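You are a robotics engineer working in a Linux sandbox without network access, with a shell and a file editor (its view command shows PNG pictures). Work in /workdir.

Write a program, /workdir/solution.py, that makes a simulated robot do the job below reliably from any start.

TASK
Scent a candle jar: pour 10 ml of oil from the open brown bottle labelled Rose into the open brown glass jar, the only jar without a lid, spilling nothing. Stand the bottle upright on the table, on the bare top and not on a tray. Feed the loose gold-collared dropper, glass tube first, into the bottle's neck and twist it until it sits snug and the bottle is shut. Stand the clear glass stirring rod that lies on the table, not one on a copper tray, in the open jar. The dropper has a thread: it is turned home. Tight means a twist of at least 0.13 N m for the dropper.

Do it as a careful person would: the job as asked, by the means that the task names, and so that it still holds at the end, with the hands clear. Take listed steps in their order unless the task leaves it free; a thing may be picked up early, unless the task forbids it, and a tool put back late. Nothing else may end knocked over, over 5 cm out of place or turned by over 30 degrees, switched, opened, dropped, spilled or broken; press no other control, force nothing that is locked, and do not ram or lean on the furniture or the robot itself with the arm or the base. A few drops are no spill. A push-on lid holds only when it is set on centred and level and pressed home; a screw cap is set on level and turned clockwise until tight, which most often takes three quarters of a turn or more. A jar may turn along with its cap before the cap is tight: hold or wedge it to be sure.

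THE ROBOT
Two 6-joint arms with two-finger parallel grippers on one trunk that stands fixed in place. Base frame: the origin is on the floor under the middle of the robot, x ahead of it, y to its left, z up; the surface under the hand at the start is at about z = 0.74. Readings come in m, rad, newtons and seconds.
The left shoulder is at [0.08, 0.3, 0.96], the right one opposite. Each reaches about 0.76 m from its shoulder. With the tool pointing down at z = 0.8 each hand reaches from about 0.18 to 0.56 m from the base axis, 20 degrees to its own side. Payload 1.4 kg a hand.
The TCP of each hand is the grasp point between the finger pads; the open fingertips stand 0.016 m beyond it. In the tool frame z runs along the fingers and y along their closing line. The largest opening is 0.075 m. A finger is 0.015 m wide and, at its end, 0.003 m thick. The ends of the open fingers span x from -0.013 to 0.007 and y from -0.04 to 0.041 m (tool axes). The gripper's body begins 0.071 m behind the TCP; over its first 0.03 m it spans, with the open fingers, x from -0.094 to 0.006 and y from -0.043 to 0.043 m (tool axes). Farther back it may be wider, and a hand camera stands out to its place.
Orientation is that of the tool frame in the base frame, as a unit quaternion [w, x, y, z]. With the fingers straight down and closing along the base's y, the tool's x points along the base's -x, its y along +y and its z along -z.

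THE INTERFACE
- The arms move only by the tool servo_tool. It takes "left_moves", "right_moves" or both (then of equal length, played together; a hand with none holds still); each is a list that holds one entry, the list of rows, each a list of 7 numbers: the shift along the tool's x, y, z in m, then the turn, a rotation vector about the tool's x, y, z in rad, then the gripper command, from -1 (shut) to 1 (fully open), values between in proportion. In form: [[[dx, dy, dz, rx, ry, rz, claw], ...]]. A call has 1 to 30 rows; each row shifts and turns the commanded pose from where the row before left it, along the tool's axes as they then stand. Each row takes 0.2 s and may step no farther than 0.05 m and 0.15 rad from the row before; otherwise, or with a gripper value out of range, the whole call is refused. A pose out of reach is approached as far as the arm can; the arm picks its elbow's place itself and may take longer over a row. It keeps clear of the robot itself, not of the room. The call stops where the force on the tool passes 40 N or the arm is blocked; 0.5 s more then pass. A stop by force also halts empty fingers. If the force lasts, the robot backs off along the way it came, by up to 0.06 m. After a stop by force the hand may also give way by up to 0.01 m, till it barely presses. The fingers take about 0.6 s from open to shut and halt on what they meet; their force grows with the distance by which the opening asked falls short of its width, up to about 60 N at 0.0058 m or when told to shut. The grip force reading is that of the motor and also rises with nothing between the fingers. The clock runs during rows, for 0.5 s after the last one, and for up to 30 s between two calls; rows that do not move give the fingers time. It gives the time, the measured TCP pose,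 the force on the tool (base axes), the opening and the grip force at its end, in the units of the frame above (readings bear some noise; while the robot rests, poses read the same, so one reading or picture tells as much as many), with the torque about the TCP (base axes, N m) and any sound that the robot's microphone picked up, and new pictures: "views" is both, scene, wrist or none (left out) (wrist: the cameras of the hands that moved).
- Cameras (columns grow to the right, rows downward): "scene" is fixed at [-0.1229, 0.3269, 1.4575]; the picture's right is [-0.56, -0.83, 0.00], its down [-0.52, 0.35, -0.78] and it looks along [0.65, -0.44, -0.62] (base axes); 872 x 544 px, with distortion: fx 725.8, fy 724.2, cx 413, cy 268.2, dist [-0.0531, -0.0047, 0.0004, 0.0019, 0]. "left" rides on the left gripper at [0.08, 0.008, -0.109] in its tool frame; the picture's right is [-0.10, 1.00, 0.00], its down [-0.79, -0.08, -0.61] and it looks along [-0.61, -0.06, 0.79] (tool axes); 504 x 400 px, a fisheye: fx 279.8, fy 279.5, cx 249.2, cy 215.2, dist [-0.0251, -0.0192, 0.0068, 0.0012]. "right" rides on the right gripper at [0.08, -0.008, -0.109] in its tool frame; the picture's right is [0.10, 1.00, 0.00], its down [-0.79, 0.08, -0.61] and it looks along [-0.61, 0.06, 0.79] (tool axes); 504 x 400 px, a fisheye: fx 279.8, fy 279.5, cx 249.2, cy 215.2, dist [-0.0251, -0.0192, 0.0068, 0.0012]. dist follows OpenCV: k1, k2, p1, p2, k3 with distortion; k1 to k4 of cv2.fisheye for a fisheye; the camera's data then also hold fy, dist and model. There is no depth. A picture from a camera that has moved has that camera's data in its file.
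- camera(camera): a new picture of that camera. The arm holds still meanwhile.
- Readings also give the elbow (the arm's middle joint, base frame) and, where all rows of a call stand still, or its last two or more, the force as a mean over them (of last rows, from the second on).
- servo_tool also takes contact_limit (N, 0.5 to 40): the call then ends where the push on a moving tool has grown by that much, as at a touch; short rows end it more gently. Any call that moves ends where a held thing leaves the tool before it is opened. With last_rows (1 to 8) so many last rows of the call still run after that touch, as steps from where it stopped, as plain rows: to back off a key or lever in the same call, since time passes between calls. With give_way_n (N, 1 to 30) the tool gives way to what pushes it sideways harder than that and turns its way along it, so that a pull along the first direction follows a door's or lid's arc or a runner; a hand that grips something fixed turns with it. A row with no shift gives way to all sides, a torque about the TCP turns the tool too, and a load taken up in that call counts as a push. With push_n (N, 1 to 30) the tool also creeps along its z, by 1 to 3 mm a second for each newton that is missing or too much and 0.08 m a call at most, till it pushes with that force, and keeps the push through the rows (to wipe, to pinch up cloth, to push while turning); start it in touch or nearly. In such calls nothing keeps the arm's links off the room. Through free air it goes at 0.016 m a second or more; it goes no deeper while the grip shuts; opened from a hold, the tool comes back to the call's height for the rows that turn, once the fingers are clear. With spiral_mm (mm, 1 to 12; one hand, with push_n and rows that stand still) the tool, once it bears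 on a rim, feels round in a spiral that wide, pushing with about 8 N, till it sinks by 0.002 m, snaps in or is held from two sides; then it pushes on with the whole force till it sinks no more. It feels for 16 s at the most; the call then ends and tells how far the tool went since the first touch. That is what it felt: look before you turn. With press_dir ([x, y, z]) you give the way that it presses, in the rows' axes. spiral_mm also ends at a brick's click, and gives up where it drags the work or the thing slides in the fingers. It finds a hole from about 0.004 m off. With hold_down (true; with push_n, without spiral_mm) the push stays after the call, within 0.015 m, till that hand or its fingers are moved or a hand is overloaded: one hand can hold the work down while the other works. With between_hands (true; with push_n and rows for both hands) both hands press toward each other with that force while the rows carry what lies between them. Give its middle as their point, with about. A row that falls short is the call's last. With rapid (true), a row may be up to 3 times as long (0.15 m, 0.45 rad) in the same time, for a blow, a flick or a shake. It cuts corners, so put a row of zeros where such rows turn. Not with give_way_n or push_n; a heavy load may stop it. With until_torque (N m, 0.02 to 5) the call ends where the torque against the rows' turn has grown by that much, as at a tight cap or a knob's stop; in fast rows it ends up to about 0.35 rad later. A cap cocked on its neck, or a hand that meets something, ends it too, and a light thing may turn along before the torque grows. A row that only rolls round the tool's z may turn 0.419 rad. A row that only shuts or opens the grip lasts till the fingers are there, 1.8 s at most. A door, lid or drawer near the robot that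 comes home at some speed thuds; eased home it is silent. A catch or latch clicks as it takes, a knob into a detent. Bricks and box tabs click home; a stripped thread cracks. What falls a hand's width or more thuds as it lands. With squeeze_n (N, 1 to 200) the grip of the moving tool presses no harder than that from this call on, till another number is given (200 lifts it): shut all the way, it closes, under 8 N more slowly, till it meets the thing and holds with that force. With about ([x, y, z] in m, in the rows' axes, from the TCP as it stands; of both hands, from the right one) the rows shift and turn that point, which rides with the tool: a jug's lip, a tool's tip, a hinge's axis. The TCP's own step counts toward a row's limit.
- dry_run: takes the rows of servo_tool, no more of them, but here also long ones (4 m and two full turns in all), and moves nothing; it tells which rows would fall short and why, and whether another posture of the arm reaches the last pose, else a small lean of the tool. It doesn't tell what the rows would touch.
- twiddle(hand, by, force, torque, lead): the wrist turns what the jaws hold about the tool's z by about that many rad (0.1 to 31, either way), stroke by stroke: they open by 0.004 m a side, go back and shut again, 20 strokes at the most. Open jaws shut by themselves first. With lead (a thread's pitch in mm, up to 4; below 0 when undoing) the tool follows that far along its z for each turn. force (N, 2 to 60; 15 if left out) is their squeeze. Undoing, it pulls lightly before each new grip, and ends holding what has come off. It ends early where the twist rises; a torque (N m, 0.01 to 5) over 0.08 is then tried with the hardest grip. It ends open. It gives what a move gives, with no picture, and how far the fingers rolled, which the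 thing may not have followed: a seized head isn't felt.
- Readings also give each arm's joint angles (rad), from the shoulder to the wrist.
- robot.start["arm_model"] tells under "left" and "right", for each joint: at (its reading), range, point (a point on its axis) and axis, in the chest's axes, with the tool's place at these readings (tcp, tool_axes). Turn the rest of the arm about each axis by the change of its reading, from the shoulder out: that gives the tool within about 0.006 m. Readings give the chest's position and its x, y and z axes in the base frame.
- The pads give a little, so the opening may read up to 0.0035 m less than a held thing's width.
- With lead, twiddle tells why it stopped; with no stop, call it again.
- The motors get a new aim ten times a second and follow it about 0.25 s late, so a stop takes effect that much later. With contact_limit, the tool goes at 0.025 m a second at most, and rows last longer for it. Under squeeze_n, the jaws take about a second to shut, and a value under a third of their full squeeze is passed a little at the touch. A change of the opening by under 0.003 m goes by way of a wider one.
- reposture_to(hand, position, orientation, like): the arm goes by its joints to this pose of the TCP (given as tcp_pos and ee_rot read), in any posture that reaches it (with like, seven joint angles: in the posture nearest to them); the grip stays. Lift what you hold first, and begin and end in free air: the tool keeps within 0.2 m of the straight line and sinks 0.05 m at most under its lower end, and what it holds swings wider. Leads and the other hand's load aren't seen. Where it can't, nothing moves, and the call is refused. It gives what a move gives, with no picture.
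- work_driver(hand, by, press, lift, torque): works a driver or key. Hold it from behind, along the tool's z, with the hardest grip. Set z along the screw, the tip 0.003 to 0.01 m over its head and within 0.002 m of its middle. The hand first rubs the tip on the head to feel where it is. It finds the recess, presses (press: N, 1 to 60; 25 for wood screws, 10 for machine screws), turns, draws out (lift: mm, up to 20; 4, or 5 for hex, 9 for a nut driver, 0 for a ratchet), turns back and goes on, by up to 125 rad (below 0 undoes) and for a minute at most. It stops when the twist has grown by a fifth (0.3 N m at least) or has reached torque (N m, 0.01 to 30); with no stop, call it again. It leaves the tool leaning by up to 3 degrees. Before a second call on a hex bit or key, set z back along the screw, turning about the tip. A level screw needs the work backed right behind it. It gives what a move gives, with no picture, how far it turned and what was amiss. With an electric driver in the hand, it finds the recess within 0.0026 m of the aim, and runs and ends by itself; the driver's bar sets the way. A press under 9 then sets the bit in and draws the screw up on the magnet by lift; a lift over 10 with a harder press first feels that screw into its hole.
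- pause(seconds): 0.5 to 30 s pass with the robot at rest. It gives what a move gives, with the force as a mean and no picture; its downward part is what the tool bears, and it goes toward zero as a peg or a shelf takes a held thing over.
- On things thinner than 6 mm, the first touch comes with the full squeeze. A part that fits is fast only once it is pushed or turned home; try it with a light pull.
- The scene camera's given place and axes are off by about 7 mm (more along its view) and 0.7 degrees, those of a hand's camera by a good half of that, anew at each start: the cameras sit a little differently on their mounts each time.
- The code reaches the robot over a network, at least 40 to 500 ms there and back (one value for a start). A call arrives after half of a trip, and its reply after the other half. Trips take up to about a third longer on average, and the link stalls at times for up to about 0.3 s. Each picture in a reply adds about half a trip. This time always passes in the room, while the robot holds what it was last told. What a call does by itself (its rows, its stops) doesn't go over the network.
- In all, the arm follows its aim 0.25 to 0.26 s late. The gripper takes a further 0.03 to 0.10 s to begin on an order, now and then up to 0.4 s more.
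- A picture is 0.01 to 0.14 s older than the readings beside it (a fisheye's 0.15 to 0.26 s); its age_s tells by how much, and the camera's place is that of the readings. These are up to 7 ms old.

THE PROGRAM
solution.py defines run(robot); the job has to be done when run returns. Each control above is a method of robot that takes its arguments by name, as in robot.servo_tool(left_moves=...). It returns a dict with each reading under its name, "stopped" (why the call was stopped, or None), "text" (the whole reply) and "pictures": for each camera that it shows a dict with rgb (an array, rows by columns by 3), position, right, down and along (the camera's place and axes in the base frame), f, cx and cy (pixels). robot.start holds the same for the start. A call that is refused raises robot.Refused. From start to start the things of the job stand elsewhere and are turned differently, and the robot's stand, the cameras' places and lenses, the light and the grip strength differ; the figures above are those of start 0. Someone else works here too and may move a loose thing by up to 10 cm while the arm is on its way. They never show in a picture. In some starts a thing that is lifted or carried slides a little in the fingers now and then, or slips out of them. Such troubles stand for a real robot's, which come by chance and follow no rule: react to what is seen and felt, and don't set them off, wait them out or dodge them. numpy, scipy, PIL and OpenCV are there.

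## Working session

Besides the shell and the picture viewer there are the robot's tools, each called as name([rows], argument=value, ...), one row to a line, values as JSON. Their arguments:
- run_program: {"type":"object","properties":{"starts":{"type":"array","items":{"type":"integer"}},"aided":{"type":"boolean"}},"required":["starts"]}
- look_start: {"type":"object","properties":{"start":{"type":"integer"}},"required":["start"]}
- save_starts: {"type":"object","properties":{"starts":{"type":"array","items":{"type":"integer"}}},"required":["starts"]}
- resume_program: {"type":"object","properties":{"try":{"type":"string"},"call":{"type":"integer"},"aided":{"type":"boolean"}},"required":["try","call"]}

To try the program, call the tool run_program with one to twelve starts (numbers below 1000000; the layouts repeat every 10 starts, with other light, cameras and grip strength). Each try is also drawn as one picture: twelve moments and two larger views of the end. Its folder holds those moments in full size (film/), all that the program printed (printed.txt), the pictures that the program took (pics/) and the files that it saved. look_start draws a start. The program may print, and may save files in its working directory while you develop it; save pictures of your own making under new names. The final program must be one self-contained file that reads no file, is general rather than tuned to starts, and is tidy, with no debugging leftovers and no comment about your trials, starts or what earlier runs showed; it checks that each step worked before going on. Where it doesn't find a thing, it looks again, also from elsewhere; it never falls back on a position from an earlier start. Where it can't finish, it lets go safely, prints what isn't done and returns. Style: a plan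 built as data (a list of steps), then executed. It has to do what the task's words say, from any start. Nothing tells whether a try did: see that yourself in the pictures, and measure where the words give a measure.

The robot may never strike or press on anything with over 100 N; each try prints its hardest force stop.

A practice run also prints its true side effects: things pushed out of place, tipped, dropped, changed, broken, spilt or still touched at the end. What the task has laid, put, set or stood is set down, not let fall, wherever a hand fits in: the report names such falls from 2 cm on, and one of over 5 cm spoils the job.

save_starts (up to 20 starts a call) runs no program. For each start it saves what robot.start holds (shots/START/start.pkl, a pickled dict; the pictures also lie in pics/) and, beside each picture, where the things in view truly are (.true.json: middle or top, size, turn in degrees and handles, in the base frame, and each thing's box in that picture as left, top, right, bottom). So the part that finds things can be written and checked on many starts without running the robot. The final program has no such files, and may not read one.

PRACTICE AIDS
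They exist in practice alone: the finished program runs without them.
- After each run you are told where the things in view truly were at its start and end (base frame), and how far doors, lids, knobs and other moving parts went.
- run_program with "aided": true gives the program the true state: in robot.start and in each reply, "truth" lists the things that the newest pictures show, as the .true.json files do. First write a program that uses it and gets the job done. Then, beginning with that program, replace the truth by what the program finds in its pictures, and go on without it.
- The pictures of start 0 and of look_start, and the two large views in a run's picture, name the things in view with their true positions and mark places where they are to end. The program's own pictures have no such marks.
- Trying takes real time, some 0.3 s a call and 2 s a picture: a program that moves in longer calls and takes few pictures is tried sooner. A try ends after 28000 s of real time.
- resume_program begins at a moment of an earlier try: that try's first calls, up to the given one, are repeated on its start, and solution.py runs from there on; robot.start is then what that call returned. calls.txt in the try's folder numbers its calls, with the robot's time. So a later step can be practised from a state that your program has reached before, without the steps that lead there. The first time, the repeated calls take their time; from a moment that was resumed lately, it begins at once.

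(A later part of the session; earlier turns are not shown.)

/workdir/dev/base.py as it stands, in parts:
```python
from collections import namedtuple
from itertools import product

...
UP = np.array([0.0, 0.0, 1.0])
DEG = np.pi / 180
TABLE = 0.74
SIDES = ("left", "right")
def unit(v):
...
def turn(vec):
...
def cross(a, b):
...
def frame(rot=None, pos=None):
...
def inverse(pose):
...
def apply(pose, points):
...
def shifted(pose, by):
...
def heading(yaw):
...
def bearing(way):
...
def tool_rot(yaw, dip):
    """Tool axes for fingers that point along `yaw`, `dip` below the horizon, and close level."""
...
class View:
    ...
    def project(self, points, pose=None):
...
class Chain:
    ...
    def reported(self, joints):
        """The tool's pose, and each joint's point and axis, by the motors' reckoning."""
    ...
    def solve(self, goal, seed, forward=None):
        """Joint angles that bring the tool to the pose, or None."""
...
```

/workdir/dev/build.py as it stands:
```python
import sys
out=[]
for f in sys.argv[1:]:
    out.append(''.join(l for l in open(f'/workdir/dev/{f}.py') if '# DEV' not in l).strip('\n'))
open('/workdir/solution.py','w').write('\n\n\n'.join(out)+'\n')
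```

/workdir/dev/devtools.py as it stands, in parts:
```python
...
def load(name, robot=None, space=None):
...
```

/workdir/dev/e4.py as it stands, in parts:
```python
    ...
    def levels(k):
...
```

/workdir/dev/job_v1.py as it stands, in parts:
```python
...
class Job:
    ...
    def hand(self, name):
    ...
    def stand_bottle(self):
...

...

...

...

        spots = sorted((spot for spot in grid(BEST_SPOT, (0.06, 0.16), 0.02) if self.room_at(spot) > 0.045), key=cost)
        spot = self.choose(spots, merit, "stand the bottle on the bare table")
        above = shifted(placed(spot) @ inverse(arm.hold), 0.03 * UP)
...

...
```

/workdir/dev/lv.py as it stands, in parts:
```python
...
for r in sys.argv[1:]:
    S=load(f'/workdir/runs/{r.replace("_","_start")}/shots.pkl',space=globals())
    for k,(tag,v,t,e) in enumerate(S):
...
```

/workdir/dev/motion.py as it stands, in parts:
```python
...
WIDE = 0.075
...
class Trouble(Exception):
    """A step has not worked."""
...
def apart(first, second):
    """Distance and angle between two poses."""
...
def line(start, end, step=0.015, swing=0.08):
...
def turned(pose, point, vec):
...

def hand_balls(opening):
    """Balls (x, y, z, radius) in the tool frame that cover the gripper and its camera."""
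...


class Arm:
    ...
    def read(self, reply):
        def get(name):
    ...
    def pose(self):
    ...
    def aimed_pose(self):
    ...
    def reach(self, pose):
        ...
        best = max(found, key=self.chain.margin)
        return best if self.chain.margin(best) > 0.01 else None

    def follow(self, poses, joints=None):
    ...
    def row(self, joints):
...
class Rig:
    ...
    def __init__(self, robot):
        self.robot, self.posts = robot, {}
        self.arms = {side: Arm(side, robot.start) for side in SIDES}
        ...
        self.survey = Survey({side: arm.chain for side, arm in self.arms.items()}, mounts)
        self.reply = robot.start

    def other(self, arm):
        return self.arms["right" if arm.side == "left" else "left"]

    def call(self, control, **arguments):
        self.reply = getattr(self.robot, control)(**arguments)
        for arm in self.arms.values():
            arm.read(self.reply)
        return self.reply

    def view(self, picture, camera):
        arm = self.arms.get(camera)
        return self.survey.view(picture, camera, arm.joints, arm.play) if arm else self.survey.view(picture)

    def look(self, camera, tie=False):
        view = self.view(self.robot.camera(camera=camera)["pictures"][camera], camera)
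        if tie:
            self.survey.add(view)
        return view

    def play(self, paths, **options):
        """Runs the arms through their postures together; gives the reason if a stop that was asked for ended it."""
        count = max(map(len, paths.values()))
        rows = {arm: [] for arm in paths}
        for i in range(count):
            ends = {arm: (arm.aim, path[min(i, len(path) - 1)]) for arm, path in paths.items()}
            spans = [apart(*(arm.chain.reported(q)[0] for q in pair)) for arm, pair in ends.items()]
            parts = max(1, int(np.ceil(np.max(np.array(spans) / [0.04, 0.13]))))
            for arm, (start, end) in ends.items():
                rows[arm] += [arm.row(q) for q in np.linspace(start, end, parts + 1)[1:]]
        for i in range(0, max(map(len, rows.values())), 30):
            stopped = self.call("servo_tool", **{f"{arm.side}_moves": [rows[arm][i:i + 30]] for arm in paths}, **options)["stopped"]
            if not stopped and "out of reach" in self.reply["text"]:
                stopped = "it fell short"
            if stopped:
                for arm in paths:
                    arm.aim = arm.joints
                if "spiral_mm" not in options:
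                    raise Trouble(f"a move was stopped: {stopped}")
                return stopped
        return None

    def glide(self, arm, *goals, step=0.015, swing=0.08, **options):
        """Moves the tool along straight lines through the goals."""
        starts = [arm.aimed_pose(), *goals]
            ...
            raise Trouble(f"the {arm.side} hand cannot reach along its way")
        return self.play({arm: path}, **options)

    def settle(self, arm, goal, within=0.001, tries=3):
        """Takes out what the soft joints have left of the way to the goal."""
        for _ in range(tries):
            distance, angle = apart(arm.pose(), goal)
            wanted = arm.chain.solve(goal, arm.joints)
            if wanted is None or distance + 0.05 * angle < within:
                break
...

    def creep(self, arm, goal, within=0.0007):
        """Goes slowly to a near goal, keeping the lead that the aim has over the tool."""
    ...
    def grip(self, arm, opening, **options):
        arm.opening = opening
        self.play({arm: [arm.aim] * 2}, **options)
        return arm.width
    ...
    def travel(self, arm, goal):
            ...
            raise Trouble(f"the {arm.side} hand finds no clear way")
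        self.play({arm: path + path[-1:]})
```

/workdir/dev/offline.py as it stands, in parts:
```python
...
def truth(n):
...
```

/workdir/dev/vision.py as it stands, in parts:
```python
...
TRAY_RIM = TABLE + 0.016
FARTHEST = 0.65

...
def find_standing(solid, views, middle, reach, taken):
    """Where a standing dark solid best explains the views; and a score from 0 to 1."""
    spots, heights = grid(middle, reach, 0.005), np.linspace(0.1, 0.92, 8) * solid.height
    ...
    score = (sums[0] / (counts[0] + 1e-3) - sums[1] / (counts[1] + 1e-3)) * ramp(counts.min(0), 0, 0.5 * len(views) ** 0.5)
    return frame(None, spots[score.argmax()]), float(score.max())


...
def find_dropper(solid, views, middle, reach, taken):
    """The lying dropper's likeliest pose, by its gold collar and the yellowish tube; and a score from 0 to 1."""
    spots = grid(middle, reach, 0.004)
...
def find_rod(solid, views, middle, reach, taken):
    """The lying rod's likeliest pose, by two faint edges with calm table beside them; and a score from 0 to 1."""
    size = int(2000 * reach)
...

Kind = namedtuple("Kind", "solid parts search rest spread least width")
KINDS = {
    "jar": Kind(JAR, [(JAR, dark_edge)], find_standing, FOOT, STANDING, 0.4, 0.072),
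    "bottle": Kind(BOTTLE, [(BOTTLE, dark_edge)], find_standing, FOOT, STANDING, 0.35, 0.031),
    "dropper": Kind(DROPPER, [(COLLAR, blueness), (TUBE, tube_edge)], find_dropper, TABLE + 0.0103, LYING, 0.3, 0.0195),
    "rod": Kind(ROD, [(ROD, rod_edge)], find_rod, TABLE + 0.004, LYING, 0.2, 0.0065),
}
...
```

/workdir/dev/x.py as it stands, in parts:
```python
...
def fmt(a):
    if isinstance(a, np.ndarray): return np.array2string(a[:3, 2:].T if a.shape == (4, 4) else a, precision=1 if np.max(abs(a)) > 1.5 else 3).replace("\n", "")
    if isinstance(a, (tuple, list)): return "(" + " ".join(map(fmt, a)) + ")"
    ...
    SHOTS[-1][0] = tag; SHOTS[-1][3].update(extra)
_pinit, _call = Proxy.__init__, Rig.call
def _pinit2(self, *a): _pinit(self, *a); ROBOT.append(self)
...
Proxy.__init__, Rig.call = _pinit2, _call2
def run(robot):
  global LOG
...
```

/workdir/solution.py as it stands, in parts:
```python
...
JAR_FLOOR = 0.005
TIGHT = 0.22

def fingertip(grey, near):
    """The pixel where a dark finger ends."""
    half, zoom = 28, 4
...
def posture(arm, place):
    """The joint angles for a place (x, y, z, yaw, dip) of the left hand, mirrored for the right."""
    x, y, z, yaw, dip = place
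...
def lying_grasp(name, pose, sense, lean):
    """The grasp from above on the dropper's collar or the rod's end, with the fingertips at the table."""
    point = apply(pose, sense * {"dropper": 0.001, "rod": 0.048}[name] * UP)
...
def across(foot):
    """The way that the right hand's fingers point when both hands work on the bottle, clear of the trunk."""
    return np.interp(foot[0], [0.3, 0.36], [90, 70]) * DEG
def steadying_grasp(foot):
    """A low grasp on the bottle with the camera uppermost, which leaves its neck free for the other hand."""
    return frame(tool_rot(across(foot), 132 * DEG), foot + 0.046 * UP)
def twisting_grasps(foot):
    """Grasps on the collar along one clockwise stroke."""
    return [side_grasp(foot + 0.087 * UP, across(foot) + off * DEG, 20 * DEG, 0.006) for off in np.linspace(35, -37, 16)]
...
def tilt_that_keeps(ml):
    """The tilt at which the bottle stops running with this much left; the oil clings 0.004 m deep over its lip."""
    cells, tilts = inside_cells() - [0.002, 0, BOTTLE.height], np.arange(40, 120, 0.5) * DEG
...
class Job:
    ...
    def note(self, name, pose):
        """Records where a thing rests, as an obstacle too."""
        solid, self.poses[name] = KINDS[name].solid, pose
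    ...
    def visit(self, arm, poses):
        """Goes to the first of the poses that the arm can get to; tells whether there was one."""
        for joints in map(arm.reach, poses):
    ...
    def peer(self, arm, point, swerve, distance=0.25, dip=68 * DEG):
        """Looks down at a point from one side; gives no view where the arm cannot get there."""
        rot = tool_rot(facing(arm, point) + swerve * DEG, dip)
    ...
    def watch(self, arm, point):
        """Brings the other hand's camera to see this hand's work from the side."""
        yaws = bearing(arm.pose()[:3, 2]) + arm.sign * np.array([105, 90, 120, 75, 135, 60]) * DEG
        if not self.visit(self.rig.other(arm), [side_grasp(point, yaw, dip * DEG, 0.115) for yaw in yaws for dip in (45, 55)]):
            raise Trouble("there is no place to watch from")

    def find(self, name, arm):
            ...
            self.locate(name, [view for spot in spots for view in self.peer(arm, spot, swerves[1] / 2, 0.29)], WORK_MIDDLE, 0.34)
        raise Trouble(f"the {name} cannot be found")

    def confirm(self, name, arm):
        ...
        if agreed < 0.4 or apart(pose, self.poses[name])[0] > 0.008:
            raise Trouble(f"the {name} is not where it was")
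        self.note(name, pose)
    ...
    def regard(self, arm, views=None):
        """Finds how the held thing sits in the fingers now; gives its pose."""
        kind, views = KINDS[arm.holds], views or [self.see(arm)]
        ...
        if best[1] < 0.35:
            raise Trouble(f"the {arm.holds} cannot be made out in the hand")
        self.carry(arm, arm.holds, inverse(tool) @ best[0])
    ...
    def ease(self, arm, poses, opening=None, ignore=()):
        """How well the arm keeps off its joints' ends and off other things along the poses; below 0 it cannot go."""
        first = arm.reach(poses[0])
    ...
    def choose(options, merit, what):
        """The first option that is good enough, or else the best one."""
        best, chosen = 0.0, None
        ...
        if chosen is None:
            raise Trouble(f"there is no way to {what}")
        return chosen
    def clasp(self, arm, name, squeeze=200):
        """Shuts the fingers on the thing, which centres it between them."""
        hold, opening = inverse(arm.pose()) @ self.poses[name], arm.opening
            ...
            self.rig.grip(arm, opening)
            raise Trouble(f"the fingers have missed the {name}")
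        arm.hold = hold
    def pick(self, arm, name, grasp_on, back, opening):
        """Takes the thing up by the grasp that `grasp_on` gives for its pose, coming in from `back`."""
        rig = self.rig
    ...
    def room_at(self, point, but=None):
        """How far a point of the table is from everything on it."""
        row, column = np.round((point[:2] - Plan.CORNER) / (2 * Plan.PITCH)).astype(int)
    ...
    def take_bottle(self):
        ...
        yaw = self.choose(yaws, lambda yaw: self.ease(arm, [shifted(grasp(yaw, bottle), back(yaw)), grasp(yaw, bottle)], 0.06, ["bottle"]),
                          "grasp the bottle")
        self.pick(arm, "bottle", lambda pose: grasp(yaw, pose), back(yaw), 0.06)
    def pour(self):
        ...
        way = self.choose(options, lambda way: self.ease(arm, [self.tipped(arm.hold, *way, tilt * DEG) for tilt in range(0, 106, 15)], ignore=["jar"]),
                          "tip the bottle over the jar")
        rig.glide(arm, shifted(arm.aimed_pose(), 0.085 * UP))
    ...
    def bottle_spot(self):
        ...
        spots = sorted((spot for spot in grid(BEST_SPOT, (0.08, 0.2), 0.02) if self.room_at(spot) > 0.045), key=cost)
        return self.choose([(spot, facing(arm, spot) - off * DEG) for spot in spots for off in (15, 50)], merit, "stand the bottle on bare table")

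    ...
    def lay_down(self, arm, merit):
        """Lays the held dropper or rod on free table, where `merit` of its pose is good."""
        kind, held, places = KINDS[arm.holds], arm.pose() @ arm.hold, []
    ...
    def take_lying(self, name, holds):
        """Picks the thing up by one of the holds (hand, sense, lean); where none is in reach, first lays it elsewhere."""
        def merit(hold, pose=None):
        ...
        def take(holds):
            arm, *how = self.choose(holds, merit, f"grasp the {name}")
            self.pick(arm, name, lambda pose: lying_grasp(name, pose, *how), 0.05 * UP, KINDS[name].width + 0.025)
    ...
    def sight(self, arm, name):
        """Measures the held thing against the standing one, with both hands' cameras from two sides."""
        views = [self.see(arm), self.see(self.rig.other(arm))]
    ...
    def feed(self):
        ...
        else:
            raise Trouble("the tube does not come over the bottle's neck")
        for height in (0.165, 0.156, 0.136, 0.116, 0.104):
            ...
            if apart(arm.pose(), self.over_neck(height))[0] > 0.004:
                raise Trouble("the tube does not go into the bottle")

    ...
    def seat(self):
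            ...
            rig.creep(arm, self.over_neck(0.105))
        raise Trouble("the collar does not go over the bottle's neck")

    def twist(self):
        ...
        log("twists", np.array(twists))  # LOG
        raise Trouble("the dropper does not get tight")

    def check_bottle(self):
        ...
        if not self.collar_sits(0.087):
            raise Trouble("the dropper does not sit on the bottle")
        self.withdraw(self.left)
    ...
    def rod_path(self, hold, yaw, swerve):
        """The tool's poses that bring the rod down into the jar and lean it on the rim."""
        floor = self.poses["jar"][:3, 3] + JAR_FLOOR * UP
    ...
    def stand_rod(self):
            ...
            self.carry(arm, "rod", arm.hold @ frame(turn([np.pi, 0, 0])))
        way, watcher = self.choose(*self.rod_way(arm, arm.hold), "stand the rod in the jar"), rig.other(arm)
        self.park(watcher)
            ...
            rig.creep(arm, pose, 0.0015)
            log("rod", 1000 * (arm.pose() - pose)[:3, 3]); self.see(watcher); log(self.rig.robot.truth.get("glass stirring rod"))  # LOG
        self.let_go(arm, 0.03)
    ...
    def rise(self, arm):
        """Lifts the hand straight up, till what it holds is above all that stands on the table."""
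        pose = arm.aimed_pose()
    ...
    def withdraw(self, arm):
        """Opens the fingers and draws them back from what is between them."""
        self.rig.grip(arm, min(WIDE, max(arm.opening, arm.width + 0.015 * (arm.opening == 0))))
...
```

View /tmp/m0.png

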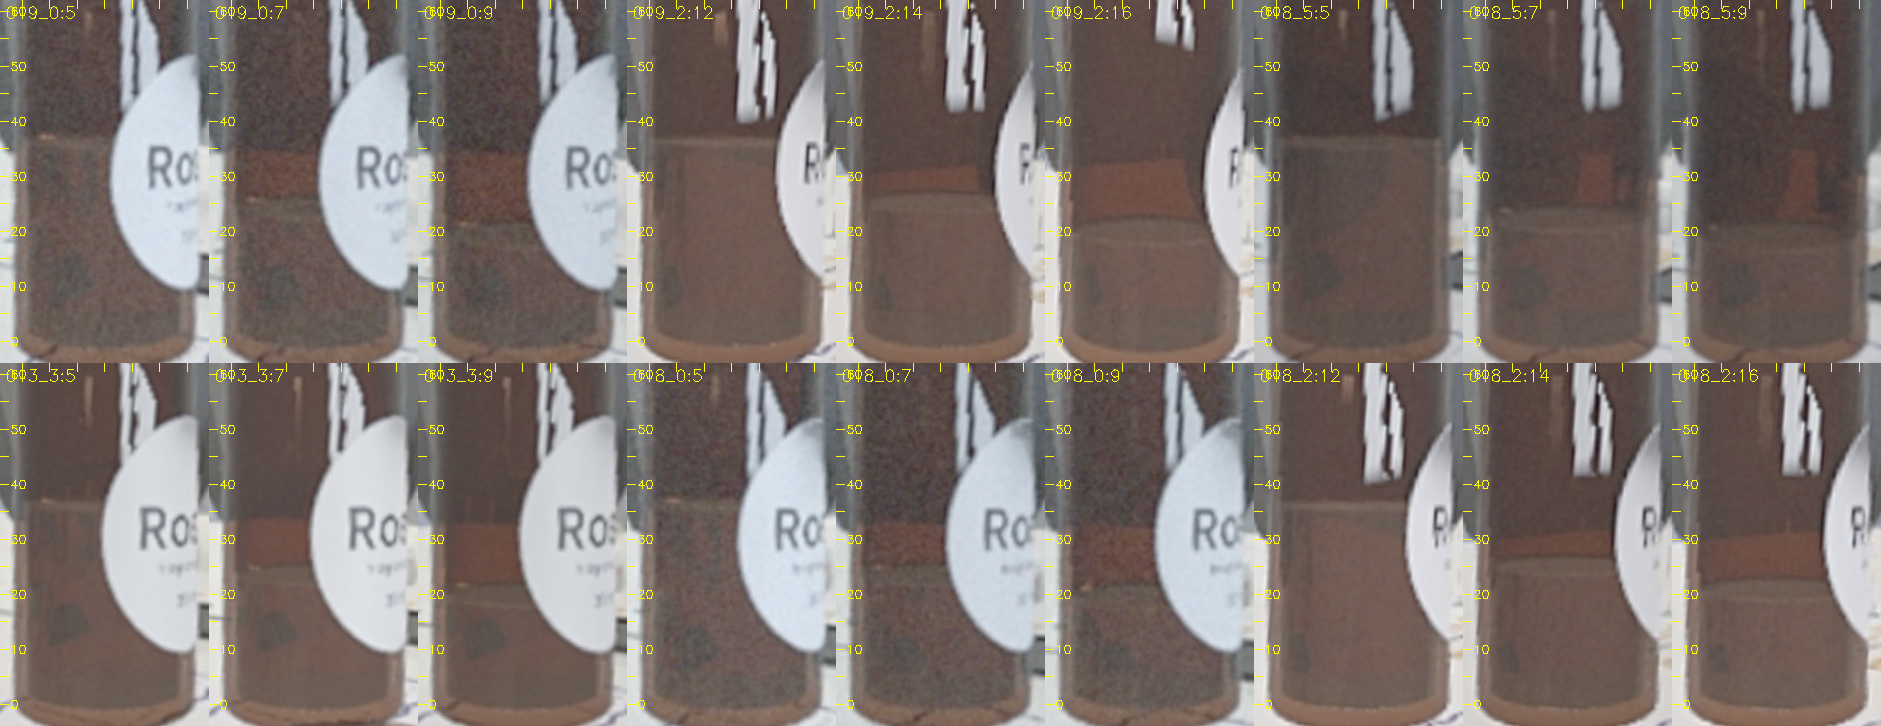

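```bash
cd /workdir/dev; cat >> vision.py <<'E'


def oil_edges(view, bottle, heights):
    """For each height, how much greyer the upright bottle is just below it than just above."""
    away = bearing(-apply(inverse(bottle), view.pose[:3, 3]))
    rim = BORE * np.array([heading(away + angle * DEG) for angle in range(-56, 57, 2)])
    points = rim + heights[:, None, None, None] * UP + np.linspace(-0.002, 0.002, 8)[:, None, None] * UP
    red, green, blue = np.sqrt(view.colour).transpose(2, 0, 1)
    clear = cv2.erode((cv2.blur(view.colour[..., 2], (3, 3)) < 0.3).astype(np.uint8), np.ones((5, 5)))
    grey, clear = sample(np.dstack([green + 0.4 * blue - 0.65 * red, clear]), view.project(apply(bottle, points))).transpose(3, 0, 1, 2)
    steps, clear = grey[:, :4].mean(1) - grey[:, 4:].mean(1), clear.min(1)
    return (steps * clear).sum(1) / np.maximum(clear.sum(1), 15)
E
sed -i 's/^FARTHEST = 0.65/FARTHEST = 0.65\nBORE = 0.0136/' vision.py
cat > lv2.py <<'E'
from vt import *
H=np.arange(0.008,0.058,0.00025); ims=[]
for r in sys.argv[1:]:
    S=load(f'/workdir/runs/{r.replace("_","_start")}/shots.pkl',space=globals()); out=[]
    for k,(tag,v,t,e) in enumerate(S):
        if tag=='level':
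            develop(v,e['width']); s=oil_edges(v,e['b'],H); i=s.argmax(); o=np.where(abs(H-H[i])>0.003,s,0)
            out.append('%.1f (%.3f; next %.3f@%.0f)'%(1000*H[i],s[i],o.max(),1000*H[o.argmax()]))
    print(r,*out)
E
OMP_NUM_THREADS=1 python3 lv2.py 019_0 019_2 018_5 013_3 018_0 018_2 011_3; grep -h tilt ../runs/{019_start0,019_start2,018_start5,013_start3,018_start0,018_start2}/log.txt | grep -v name
```

```text
019_0 36.8 (0.055; next 0.020@46) 24.5 (0.070; next 0.010@9) 19.5 (0.062; next 0.013@30)
019_2 36.5 (0.072; next 0.004@14) 25.3 (0.070; next 0.004@52) 19.5 (0.064; next 0.006@23)
018_5 36.5 (0.064; next 0.007@52) 22.3 (0.047; next 0.008@11) 19.0 (0.042; next 0.008@15)
013_3 36.8 (0.058; next 0.013@17) 23.8 (0.063; next 0.011@15) 20.3 (0.061; next 0.012@13)
018_0 36.8 (0.050; next 0.012@45) 23.5 (0.063; next 0.012@9) 19.8 (0.063; next 0.016@23)
018_2 36.3 (0.071; next 0.005@50) 25.0 (0.074; next 0.003@39) 20.8 (0.071; next 0.005@24)
011_3 37.0 (0.053; next 0.014@15) 24.3 (0.069; next 0.012@12) 19.3 (0.065; next 0.008@10)
[46/6] tilt 91.62 91.97
[56/8] tilt 93.21 93.33
[60/13] tilt 91.62 91.97
[71/15] tilt 93.21 93.3
[44/6] tilt 91.62 91.7
[55/8] tilt 93.21 93.34
[75/6] tilt 91.62 92.11
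[86/8] tilt 93.21 93.58
[43/6] tilt 91.62 91.42
[53/8] tilt 93.21 93.33
[57/13] tilt 91.62 91.4
[68/15] tilt 93.21 93.27
```

```bash
cd /workdir/dev; cat > a13.py <<'E'
from vt import *
import matplotlib; matplotlib.use('Agg')
E
python3 -c "import matplotlib" 2>&1; cat > a13.py <<'E'
from vt import *
ims=[]
for run in ('019_start0','018_start5','013_start3'):
  M=load(f'/workdir/runs/{run}/moves.pkl',space=globals())
  for j in range(6):
    im=np.full((300,300,3),255,np.uint8); cv2.line(im,(150,0),(150,300),(200,200,200)); 
    for g in (-100,0,100): cv2.line(im,(0,150+g),(300,150+g),(200,200,200))
    for s,c in (('right',(255,0,0)),('left',(0,0,255))):
      for a,b in zip(M,M[1:]):
        a,b=a[s],b[s]
        if 0<np.abs(b[0]-a[0]).max()<0.06:
            dq=(b[1]-a[1])[j]; lag=(b[0]-b[1])[j]
            cv2.circle(im,(int(150+np.clip(dq/0.02,-1,1)*145),int(150-lag/0.02*100)),2,c,-1)
    cv2.putText(im,f'{run} j{j+1}',(5,15),0,0.5,(0,0,0)); ims.append(im)
sheet(ims,6)
E
OMP_NUM_THREADS=1 python3 a13.py
```

```text
Traceback (most recent call last):
  File "<string>", line 1, in <module>
    import matplotlib
ModuleNotFoundError: No module named 'matplotlib'
```

View /tmp/m0.png

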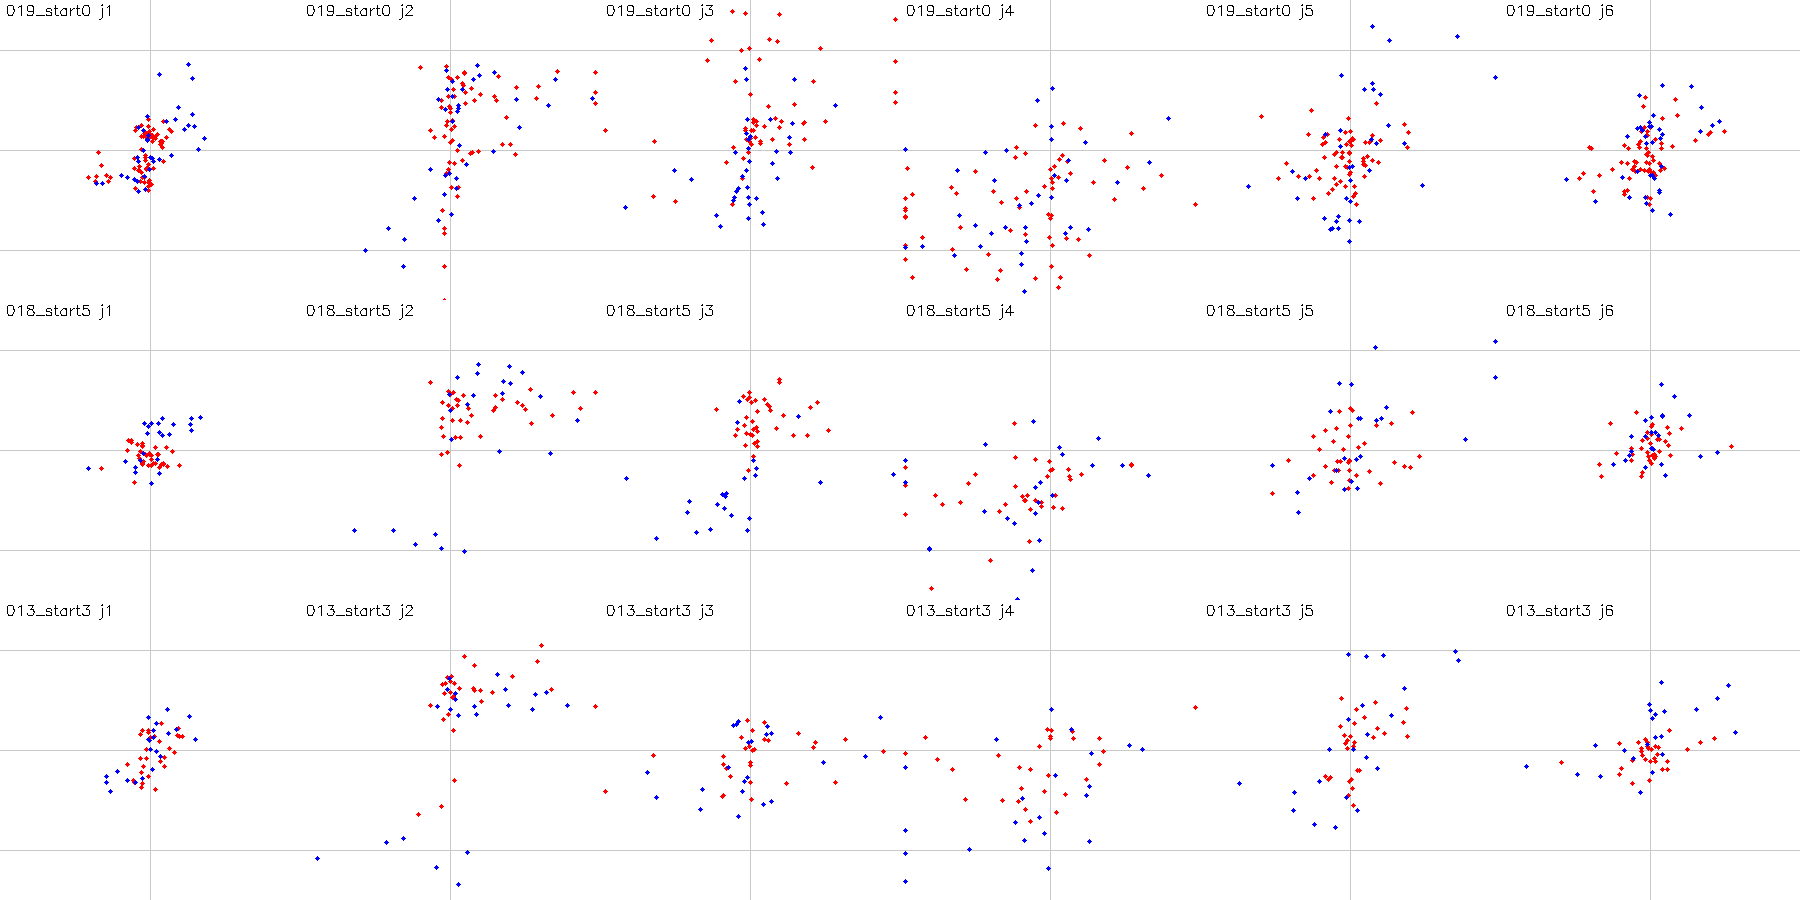

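```bash
cd /workdir/dev; cp job.py job_v2.py; python3 - <<'E'
s=open('base.py').read()
s=s.replace("from itertools import product","from contextlib import suppress\nfrom itertools import product")
open('base.py','w').write(s)

s=open('motion.py').read()
s=s.replace('''def hand_balls(''','''def eased(path):
    """The postures after the path's first, spaced so that it begins and ends gently."""
    count = len(path) - 1
    speeds = np.minimum(np.minimum(np.arange(1, count + 3), np.arange(count + 2, 0, -1)), 3)
    marks = np.cumsum(speeds) / speeds.sum() * count
    return np.transpose([np.interp(marks, np.arange(count + 1), joint) for joint in np.transpose(path)])


def hand_balls(''')
s=s.replace('''        self.robot, self.posts = robot, {}''','''        self.robot, self.poses, self.posts, self.resting = robot, {}, {}, True''')
s=s.replace('''        self.reply = robot.start

''','''
''')
a=s.index("    def call("); b=s.index("    def glide(")
s=s[:a]+'''    def call(self, control, **arguments):
        reply = getattr(self.robot, control)(**arguments)
        stopped = reply["stopped"] or ("it fell short" if "out of reach" in reply["text"] else None)
        self.resting = control == "pause"
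        for arm in self.arms.values():
            arm.read(reply)
            if stopped and f"{arm.side}_moves" in arguments:
                arm.aim = arm.joints
        trace(self, reply)  # LOG
        for arm in self.arms.values():
            if arm.holds and arm.width < 0.003:
                raise Trouble(f"the {self.unload(arm)} has slipped out of the fingers")
        if stopped and "spiral_mm" not in arguments:
            raise Trouble(f"a move was stopped: {stopped}")

    def unload(self, arm):
        name, self.poses[arm.holds] = arm.holds, arm.pose() @ arm.hold
        arm.holds, arm.burden = None, np.zeros((0, 4))
        return name

    def view(self, picture, camera):
        arm = self.arms.get(camera)
        return self.survey.view(picture, camera, arm.joints, arm.play) if arm else self.survey.view(picture)

    def look(self, camera):
        """A picture taken once the arms have stopped swinging."""
        if not self.resting:
            self.call("pause", seconds=0.6)
        return self.view(self.robot.camera(camera=camera)["pictures"][camera], camera)

    def play(self, paths, **options):
        """Runs the arms together through their rows of postures, which are of one length."""
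        fine = {arm: [arm.aim] for arm in paths}
        for postures in zip(*paths.values()):
            spans = [apart(arm.chain.reported(fine[arm][-1])[0], arm.chain.reported(end)[0]) for arm, end in zip(paths, postures)]
            parts = max(1, int(np.ceil(np.max(np.array(spans) / [0.04, 0.13]))))
            for arm, end in zip(paths, postures):
                fine[arm] += list(np.linspace(fine[arm][-1], end, parts + 1)[1:])
        fine = {arm: eased(path) for arm, path in fine.items()}
        for i in range(0, max(map(len, fine.values())), 30):
            rows = {f"{arm.side}_moves": [[arm.row(joints) for joints in path[i:i + 30]]] for arm, path in fine.items()}
            self.call("servo_tool", **rows, **options)

'''+s[b:]
s=s.replace("    def glide(self, arm, *goals, step=0.015, swing=0.08, **options):","    def glide(self, arm, *goals, step=0.015, swing=0.08):").replace("        return self.play({arm: path}, **options)","        self.play({arm: path})")
s=s.replace('''            distance, angle = apart(arm.pose(), goal)
            wanted = arm.chain.solve(goal, arm.joints)
            if wanted is None or distance + 0.05 * angle < within:''','''            points = np.vstack([np.zeros(3), arm.burden[:, :3]])
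            wanted = arm.chain.solve(goal, arm.joints)
            if wanted is None or np.linalg.norm(apply(goal, points) - apply(arm.pose(), points), axis=1).max() < within:''')
s=s.replace("within=0.001, tries=3","within=0.001, tries=4").replace("def creep(self, arm, goal, within=0.0007)","def creep(self, arm, goal, within=0.001)")
s=s.replace("self.play({arm: [arm.aim] * 2}, **options)","self.play({arm: [arm.aim]}, **options)").replace("self.play({arm: path + path[-1:]})","self.play({arm: path})")
open('motion.py','w').write(s)

s=open('x.py').read()
a=s.index("_pinit, _call"); b=s.index("def run(")
s=s[:a]+'''_pinit = Proxy.__init__
def _pinit2(self, *a): _pinit(self, *a); ROBOT.append(self)
Proxy.__init__ = _pinit2
def trace(self, r):
    MOVES.append({s: (a.aim, a.joints, a.force, a.torque, a.width, a.opening, r[s + "_gripper_force"], r["time_s"], ROBOT[-1].n, a.pose()) for s, a in self.arms.items()})
'''+s[b:]
open('x.py','w').write(s)

s=open('vision.py').read()
s=s.replace('''    """Where a standing dark solid best explains the views; and a score from 0 to 1."""''','''    """The likeliest poses of a standing dark solid, each with a score from 0 to 1."""''')
s=s.replace('''    return frame(None, spots[score.argmax()]), float(score.max())
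''','''    for _ in range(6):
        best = spots[score.argmax()]
        yield frame(None, best), float(score.max())
        score[np.linalg.norm(spots - best, axis=1) < 0.009] = 0
''')
s=s.replace('''"""The lying dropper's likeliest pose, by its gold collar and the yellowish tube; and a score from 0 to 1."""''','''"""The lying dropper's likeliest pose, by its gold collar and the yellowish tube, with a score from 0 to 1."""''')
s=s.replace('''beside them; and a score from 0 to 1''','''beside them, with a score from 0 to 1''')
s=s.replace("    return best\n","    yield best\n")
a=s.index("def oil_edges(")
s=s[:a]+'''def oil_level(view, bottle, low, high):
    """The height in the upright bottle below which it is greyer than above; None where no such edge shows."""
    heights, away = np.arange(low, high, 0.0002), bearing(-apply(inverse(bottle), view.pose[:3, 3]))
    rim = BORE * np.array([heading(away + angle * DEG) for angle in range(-56, 57, 2)])
    points = rim + heights[:, None, None, None] * UP + np.linspace(-0.002, 0.002, 8)[:, None, None] * UP
    red, green, blue = np.sqrt(view.colour).transpose(2, 0, 1)
    clear = cv2.erode((cv2.blur(view.colour[..., 2], (3, 3)) < 0.3).astype(np.uint8), np.ones((5, 5)))
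    layers = np.dstack([green + 0.4 * blue - 0.65 * red, clear])
    grey, clear = sample(layers, view.project(apply(bottle, points))).transpose(3, 0, 1, 2)
    steps, clear = grey[:, :4].mean(1) - grey[:, 4:].mean(1), clear.min(1)
    edges = (steps * clear).sum(1) / np.maximum(clear.sum(1), 15)
    log("level", 1000 * heights[edges.argmax()], edges.max())  # LOG
    return float(heights[edges.argmax()]) if edges.max() > 0.02 else None


def rod_in_jar(views, jar):
    """How much lighter than the dark glass beside it the likeliest rod that leans in the jar is, in all views."""
    ways = np.array([heading(angle) for angle in np.arange(0, 360, 6) * DEG])
    feet = grid(JAR_FLOOR * UP, 0.029, 0.004)
    feet = feet[np.linalg.norm(feet[:, :2], axis=1) < 0.03][:, None, None]
    tops = (0.028 * ways + JAR.height * UP)[:, None]
    points, contrasts = jar[:3, 3] + feet + np.linspace(0.25, 0.95, 15)[:, None] * (tops - feet), []
    for view in views:
        light = cv2.GaussianBlur(np.sqrt(view.colour.mean(-1)), (0, 0), 1) * view.free
        beside = 0.0065 * unit(cross(tops - feet, points - view.pose[:3, 3]))
        middle, *sides = (sample(light, view.project(points + side * beside)) for side in (0, -1, 1))
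        contrasts.append(np.clip(middle - np.maximum(*sides), -0.03, 0.05).mean(-1))
    return float(np.mean(contrasts, 0).max())
'''
s=s.replace("BORE = 0.0136\n","BORE = 0.0135\nJAR_FLOOR = 0.005\n")
open('vision.py','w').write(s)
E
cat > job.py <<'E'
from vision import *  # DEV

DOSE = 10.0
TIGHT = 0.22
FINGERTIPS = np.array([[0.005, -0.0398, 0.016], [0.005, 0.0398, 0.016]])
SURVEY_PLACES = [(0.46, 0.33, 0.92, 0, 80), (0.50, 0.36, 0.92, 45, 75), (0.47, 0.33, 0.91, 5, 50),
                 (0.50, 0.32, 0.92, -45, 80), (0.50, 0.26, 0.93, -95, 80), (0.47, 0.17, 0.93, -70, 52)]
LOOKOUTS = [(0.48, -0.04, 0.92, -40, 56), (0.38, 0.0, 0.91, -10, 66), (0.33, 0.12, 0.89, -20, 85)]
PARK = (0.30, 0.42, 0.93, 25, 80)
PARK_UPRIGHT = (0.42, 0.42, 0.92, 20, 35)
WORK_MIDDLE = np.array([0.42, 0.03, TABLE])
BOTTLE_SPOT = np.array([0.37, 0.12, TABLE])
LAYING_SPOT = np.array([0.35, -0.04, TABLE])


def fingertip(grey, near):
    """The pixel where a dark finger ends."""
    half, zoom = 28, 4
    x, y = np.round(near).astype(int) - half
    patch = cv2.GaussianBlur(grey, (0, 0), 0.6)[y:y + 2 * half, x:x + 2 * half]
    patch = cv2.resize(patch, None, fx=zoom, fy=zoom, interpolation=cv2.INTER_CUBIC)
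    dark = (patch < (np.percentile(patch, 3) + np.median(patch)) / 2).astype(np.uint8)
    _, labels, stats, _ = cv2.connectedComponentsWithStats(dark)
    rows, columns = np.nonzero(labels == 1 + stats[1:, cv2.CC_STAT_AREA].argmax())
    return (np.array([columns[rows < rows.min() + 3 * zoom].mean(), rows.min()]) + 0.5) / zoom - 0.5 + [x, y]


def posture(arm, place):
    """The joint angles for a place (x, y, z, yaw, dip) of the left hand, mirrored for the right."""
    x, y, z, yaw, dip = place
    pose = frame(tool_rot(arm.sign * yaw * DEG, dip * DEG), [x, arm.sign * y, z])
    return arm.chain.solve(pose, arm.chain.rest, arm.chain.reported)


def facing(arm, point):
    return bearing(point - arm.chain.points[0])


def across(foot):
    """The way that the right hand's fingers point when both hands work on the bottle, clear of the trunk."""
    return np.interp(foot[0], [0.3, 0.36], [90, 70]) * DEG


def side_grasp(point, yaw, dip, short=0.0):
    return frame(tool_rot(yaw, dip), point - short * heading(yaw))


def lying_grasp(name, pose, sense, lean):
    """The grasp from above on the dropper's collar or the rod's end, with the fingertips at the table."""
    point = apply(pose, sense * {"dropper": 0.001, "rod": 0.048}[name] * UP)
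    rot = tool_rot(bearing(sense * pose[:3, 2]), np.pi / 2 + lean)
    return frame(rot, point - rot[:, 2] * (TABLE + 0.017 - point[2]) / np.cos(lean))


def steadying_grasp(foot):
    """A low grasp on the bottle with the camera uppermost, which leaves its neck free for the other hand."""
    return frame(tool_rot(across(foot), 132 * DEG), foot + 0.046 * UP)


def twisting_grasps(foot, height=0.085):
    """Grasps on the collar along one clockwise stroke."""
    return [side_grasp(foot + (height + 0.002) * UP, across(foot) + off * DEG, 20 * DEG, 0.006) for off in np.linspace(35, -37, 16)]


def upright(hold, point, yaw):
    """The tool's pose that has the held thing upright at the point while the fingers point along `yaw`."""
    return frame(turn((yaw - bearing(inverse(hold)[:3, 2])) * UP), point) @ inverse(hold)


def tilt_that_keeps(ml):
    """The tilt at which the bottle stops running with this much left; the oil clings 0.004 m deep over its lip."""
    cells = (np.indices((28, 28, 88)).reshape(3, -1).T + [-13.5, -13.5, 2]) / 1000
    cells = cells[np.hypot(cells[:, 0], cells[:, 1]) < np.interp(cells[:, 2], *BOTTLE.profile.T) - BOTTLE.radius + BORE]
    tilts = np.arange(40, 120, 0.5) * DEG
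    kept = [np.sum((cells - [0.002, 0, BOTTLE.height]) @ [-np.sin(tilt), 0, np.cos(tilt)] < 0) / 1000 for tilt in tilts]
    return float(np.interp(-ml, -np.array(kept), tilts))


def choose(options, merit, what):
    """The first option that is good enough, or else the best one."""
    best, chosen = 0.0, None
    for option in options:
        value = merit(option)
        if value > best + 0.02:
            best, chosen = value, option
        if best > 0.7:
            break
    log("choose", what, best, chosen)  # LOG
    if chosen is None:
        raise Trouble(f"there is no way to {what}")
    return chosen


class Worker:
    """Finds things on the table, picks them up and puts them down."""

    def __init__(self, robot):
        self.rig = Rig(robot)
        self.left, self.right = self.arms = list(self.rig.arms.values())
        self.poses, self.views, self.bare = self.rig.poses, {}, None

    def see(self, arm):
        view = develop(self.rig.look(arm.side), arm.width)
        keep(self, view)  # LOG
        return view

    def survey(self):
        """Calibrates arms and cameras, and notes what lies where."""
        rig, survey = self.rig, self.rig.survey
        survey.add(*map(rig.look, ("scene", *SIDES)))
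        for place in SURVEY_PLACES:
            rig.play({arm: [posture(arm, place)] for arm in self.arms})
            survey.add(*map(rig.look, SIDES))
        for side in SIDES:
            views = [view for view in survey.views if view.side == side]
            grey = np.percentile([view.rgb.mean(-1) for view in views], 70, axis=0).astype(np.float32)
            tips = [fingertip(grey, near) for near in views[0].project(FINGERTIPS, survey.mount(side))]
            survey.tips[side] = views[0], FINGERTIPS, np.array(tips)
        for arm in (self.right, self.left):
            self.park(rig.other(arm))
            for place in LOOKOUTS:
                rig.travel(arm, posture(arm, place))
                survey.add(rig.look(arm.side))
        if min(map(survey.tied, SIDES)) < 5:
            raise Trouble("the cameras' pictures do not fit together")
        views = [develop(view, WIDE) for view in survey.views if view.side]
        self.bare = bare_room(views, Plan.GRID[::2, ::2])
        for name, side in (("jar", "left"), ("bottle", "left"), ("dropper", "right"), ("rod", "right")):
            self.locate(name, [view for view in views if view.side == side][-5:], WORK_MIDDLE, 0.3)

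    def holder(self, name):
        return next((arm for arm in self.arms if arm.holds == name), None)

    def note(self, name, pose):
        """Records where a thing rests, as an obstacle too."""
        solid, self.poses[name] = KINDS[name].solid, pose
        if KINDS[name].search is find_standing:
            self.rig.posts[name] = [(*pose[:2, 3], solid.radius, pose[2, 3] + solid.height)]
        else:
            self.rig.posts[name] = [(x, y, radius + 0.002, z + radius) for x, y, z, radius in solid.balls(pose)]

    def room_at(self, point, but=()):
        """How far a point of the table is from everything on it."""
        cell = np.round((point[:2] - Plan.CORNER) / (2 * Plan.PITCH)).astype(int)
        posts = [post for name, posts in self.rig.posts.items() if name not in but for post in posts]
        return min([self.bare[tuple(cell)]] + [np.hypot(point[0] - x, point[1] - y) - radius for x, y, radius, _ in posts])

    def locate(self, name, views, middle, reach):
        """Searches the views for a thing and notes it; tells whether they show it."""
        kind, best, agreed = KINDS[name], None, 0.4
        taken = [(KINDS[other].solid, self.poses[other]) for other in self.rig.posts if other != name]
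        for guess, score in kind.search(kind.solid, views, np.r_[middle[:2], kind.rest], reach, taken) if views else ():
            log("  guess", name, guess[:3, 3], score)  # LOG
            if score < kind.least or agreed > 0.6:
                break
            best, agreed = max((best, agreed), fit(kind.parts, views, guess, kind.spread), key=lambda found: found[1])
        log("locate", name, best, agreed)  # LOG
        if best is not None:
            self.note(name, best)
            self.views[name] = views
        return best is not None

    def visit(self, arm, poses):
        """Goes to the first of the poses that the arm can get to; tells whether there was one."""
        for joints in map(arm.reach, poses):
            path = joints is not None and self.rig.clearance(arm, joints) > 0.015 and self.rig.route(arm, joints)
            if path:
                self.rig.play({arm: path})
                return True
        return False

    def peer(self, arm, point, swerve, distance=0.25):
        """Looks down at a point from one side; gives no view where the arm cannot get there."""
        rot = tool_rot(facing(arm, point) + arm.sign * swerve * DEG, 68 * DEG)
        sights = [[0.08, 0, -0.109] + (distance + more) * unit([-0.25, 0, 1]) for more in (0, 0.04, 0.08)]
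        return [self.see(arm)] if self.visit(arm, [frame(rot, point - rot @ sight) for sight in sights]) else []

    def watch(self, arm, point):
        """Brings the other hand's camera to see this hand's work from the side."""
        yaws = bearing(arm.pose()[:3, 2]) + arm.sign * np.array([105, 90, 120, 75, 135, 60]) * DEG
        if not self.visit(self.rig.other(arm), [side_grasp(point, yaw, dip * DEG, 0.115) for yaw in yaws for dip in (45, 55)]):
            raise Trouble("there is no place to watch from")

    def find(self, name, arm):
        """Looks for a thing afresh: near its last place, and failing that all over the table, with either hand."""
        free = [arm for arm in (arm, self.rig.other(arm)) if not arm.holds]
        for which, *swerves in ((0, -25, 20), (0, 45, -5), (-1, -25, 20), (-1, -50, 5), (0, 30, -40)):
            arm = free[which]
            self.park(self.rig.other(arm))
            arm.opening = WIDE
            if name in self.poses:
                point = np.r_[self.poses[name][:2, 3], TABLE + 0.025]
                views = [view for swerve in swerves for view in self.peer(arm, point, swerve)]
                if name == "bottle":
                    self.locate("jar", views, point, 0.2)
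                if self.locate(name, views, point, 0.19 if name == "rod" else 0.13):
                    if np.linalg.norm(self.poses[name][:2, 3] - point[:2]) < 0.04:
                        return self.poses[name]
                    continue
            spots = [WORK_MIDDLE + [x, y, 0] for x, y in ((-0.08, 0.2), (0.1, 0.14), (0.04, -0.1), (-0.1, -0.16), (-0.1, 0.02))]
            self.locate(name, [view for spot in spots for view in self.peer(arm, spot, swerves[1] / 2, 0.29)], WORK_MIDDLE, 0.36)
        raise Trouble(f"the {name} cannot be found")

    def confirm(self, name, *views):
        """Checks in the views that the thing has not been moved, and refines its pose."""
        kind = KINDS[name]
        pose, agreed = fit(kind.parts, views, self.poses[name], np.minimum(kind.spread, [1, 1, 1, 0.002, 0.002, 0.0005]))
        log("confirm", name, 1000 * (pose - self.poses[name])[:3, 3], agreed)  # LOG
        if agreed < kind.sure or apart(pose, self.poses[name])[0] > 0.008:
            raise Trouble(f"the {name} is not where it was")
        self.note(name, pose)
        return pose

    def regard(self, arm, *views):
        """Finds how the held thing sits in the fingers now; gives its pose."""
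        kind, views, pose, agreed = KINDS[arm.holds], views or [self.see(arm)], None, 0.35
        for swing, slide in product((0, 0.12, -0.12, 0.24, -0.24), (0, -0.006, 0.006, -0.012)):
            guess = arm.pose() @ frame(turn([0, swing, 0])) @ arm.hold @ frame(None, slide * UP)
            pose, agreed = max((pose, agreed), fit(kind.parts, views, guess, HELD), key=lambda found: found[1])
            if agreed > 0.7:
                break
        log("regard", arm.holds, agreed, *([] if pose is None else [1000 * (inverse(arm.pose()) @ pose - arm.hold)[:3, 3], (inverse(arm.pose()) @ pose - arm.hold)[:3, 2] / DEG]))  # LOG
        if pose is None:
            raise Trouble(f"the {arm.holds} cannot be made out in the hand")
        self.carry(arm, arm.holds, inverse(arm.pose()) @ pose)
        return pose

    def sight(self, arm, name):
        """Measures the held thing against the standing one, with both hands' cameras from two sides."""
        views = [self.see(arm), self.see(self.rig.other(arm))]
        pose = self.confirm(name, *views)
        for view in views:
            off = (pose - fit(KINDS[name].parts, [view], pose, [0, 0, 0, 0.002, 0.002, 0.001], (3, 3))[0])[:3, 3]
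            ray = unit(apply(pose, 0.05 * UP) - view.pose[:3, 3])
            view.pose = shifted(view.pose, off - ray * (ray @ off))
        mark("sight", vp=[view.pose for view in views])  # LOG
        return self.regard(arm, *views)

    def ease(self, arm, poses, opening=None, ignore=()):
        """How well the arm keeps off its joints' ends and off other things along the poses; below 0 it cannot go."""
        first = arm.reach(poses[0])
        path = None if first is None else arm.follow(poses, first)
        if path is None:
            return -1.0
        free = min(self.rig.clearance(arm, joints, opening, False, [*SIDES, *ignore], TABLE - 0.03) for joints in path)
        return min(min(map(arm.chain.margin, path)) / 0.3 - 0.15, (free - 0.004) / 0.016, 1.0)

    def ease_down(self, arm, grasp, name):
        return self.ease(arm, [shifted(grasp, 0.05 * UP), grasp], KINDS[name].width + 0.026, [name])

    def park(self, arm):
        joints = posture(arm, PARK_UPRIGHT if arm.holds == "bottle" else PARK)
        if np.max(abs(arm.aim - joints)) > 0.05:
            self.rig.travel(arm, joints)
        if not arm.holds:
            arm.opening = WIDE

    def rise(self, arm):
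        """Lifts the hand straight up, till what it holds is above all that stands on the table."""
        pose = arm.aimed_pose()
        lowest = min([pose[2, 3], *apply(pose, arm.burden[:, :3])[:, 2]])
        for lift in (TABLE + 0.125 - lowest) * np.array([1, 0.7, 0.4]):
            if lift > 0 and arm.follow(line(pose, shifted(pose, lift * UP))):
                self.rig.glide(arm, shifted(pose, lift * UP), step=0.012)
                return

    def withdraw(self, arm):
        """Opens the fingers and draws them back from what is between them."""
        if arm.opening == 0:
            self.let_go(arm)
        pose = arm.aimed_pose()
        for back in (0.05, 0.03):
            if arm.follow(line(pose, pose @ frame(None, -back * UP))):
                self.rig.glide(arm, pose @ frame(None, -back * UP), step=0.008)
                return

    def clasp(self, arm, name, squeeze=200):
        """Shuts the fingers on the thing, which centres it between them."""
        arm.hold = inverse(arm.pose()) @ self.poses[name]
        arm.hold[1, 3] = -arm.hold[1, 2] * inverse(arm.hold)[2, 3]
        if abs(self.rig.grip(arm, 0.0, squeeze_n=squeeze) - KINDS[name].width) > 0.0035:
            raise Trouble(f"the fingers have missed the {name}")

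    def carry(self, arm, name, hold):
        arm.holds, arm.hold, arm.burden = name, hold, KINDS[name].solid.balls(hold)
        self.rig.posts.pop(name, None)

    def let_go(self, arm, by=0.026):
        if arm.holds:
            name = self.rig.unload(arm)
            self.note(name, self.poses[name])
        width = arm.width
        self.rig.grip(arm, width + 0.007)
        self.rig.grip(arm, min(width + by, WIDE))

    def pick(self, arm, name, grasp_on, back):
        """Takes the thing up by the grasp that `grasp_on` gives for its pose, coming in from `back`."""
        rig = self.rig
        self.park(rig.other(arm))
        arm.opening = KINDS[name].width + 0.026
        rig.travel(arm, shifted(grasp_on(self.poses[name]), back))
        grasp = grasp_on(self.confirm(name, self.see(arm)))
        rig.glide(arm, shifted(grasp, 0.6 * back), grasp, step=0.008)
        rig.settle(arm, grasp)
        self.confirm(name, self.see(arm))
        self.clasp(arm, name)
        log("picked", name, arm.width, 1000 * arm.hold[:3, 3], 1000 * (arm.pose() - grasp)[:3, 3])  # LOG
        self.carry(arm, name, arm.hold)
        rig.glide(arm, shifted(grasp, 0.03 * UP), step=0.005)

    def lower(self, arm, goal, back):
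        """Sets the held thing down with the tool at the goal, lets go and draws back."""
        self.rig.glide(arm, shifted(goal, 0.008 * UP), step=0.008)
        self.rig.settle(arm, shifted(goal, 0.004 * UP))
        self.rig.settle(arm, shifted(goal, -0.0005 * UP), tries=3)
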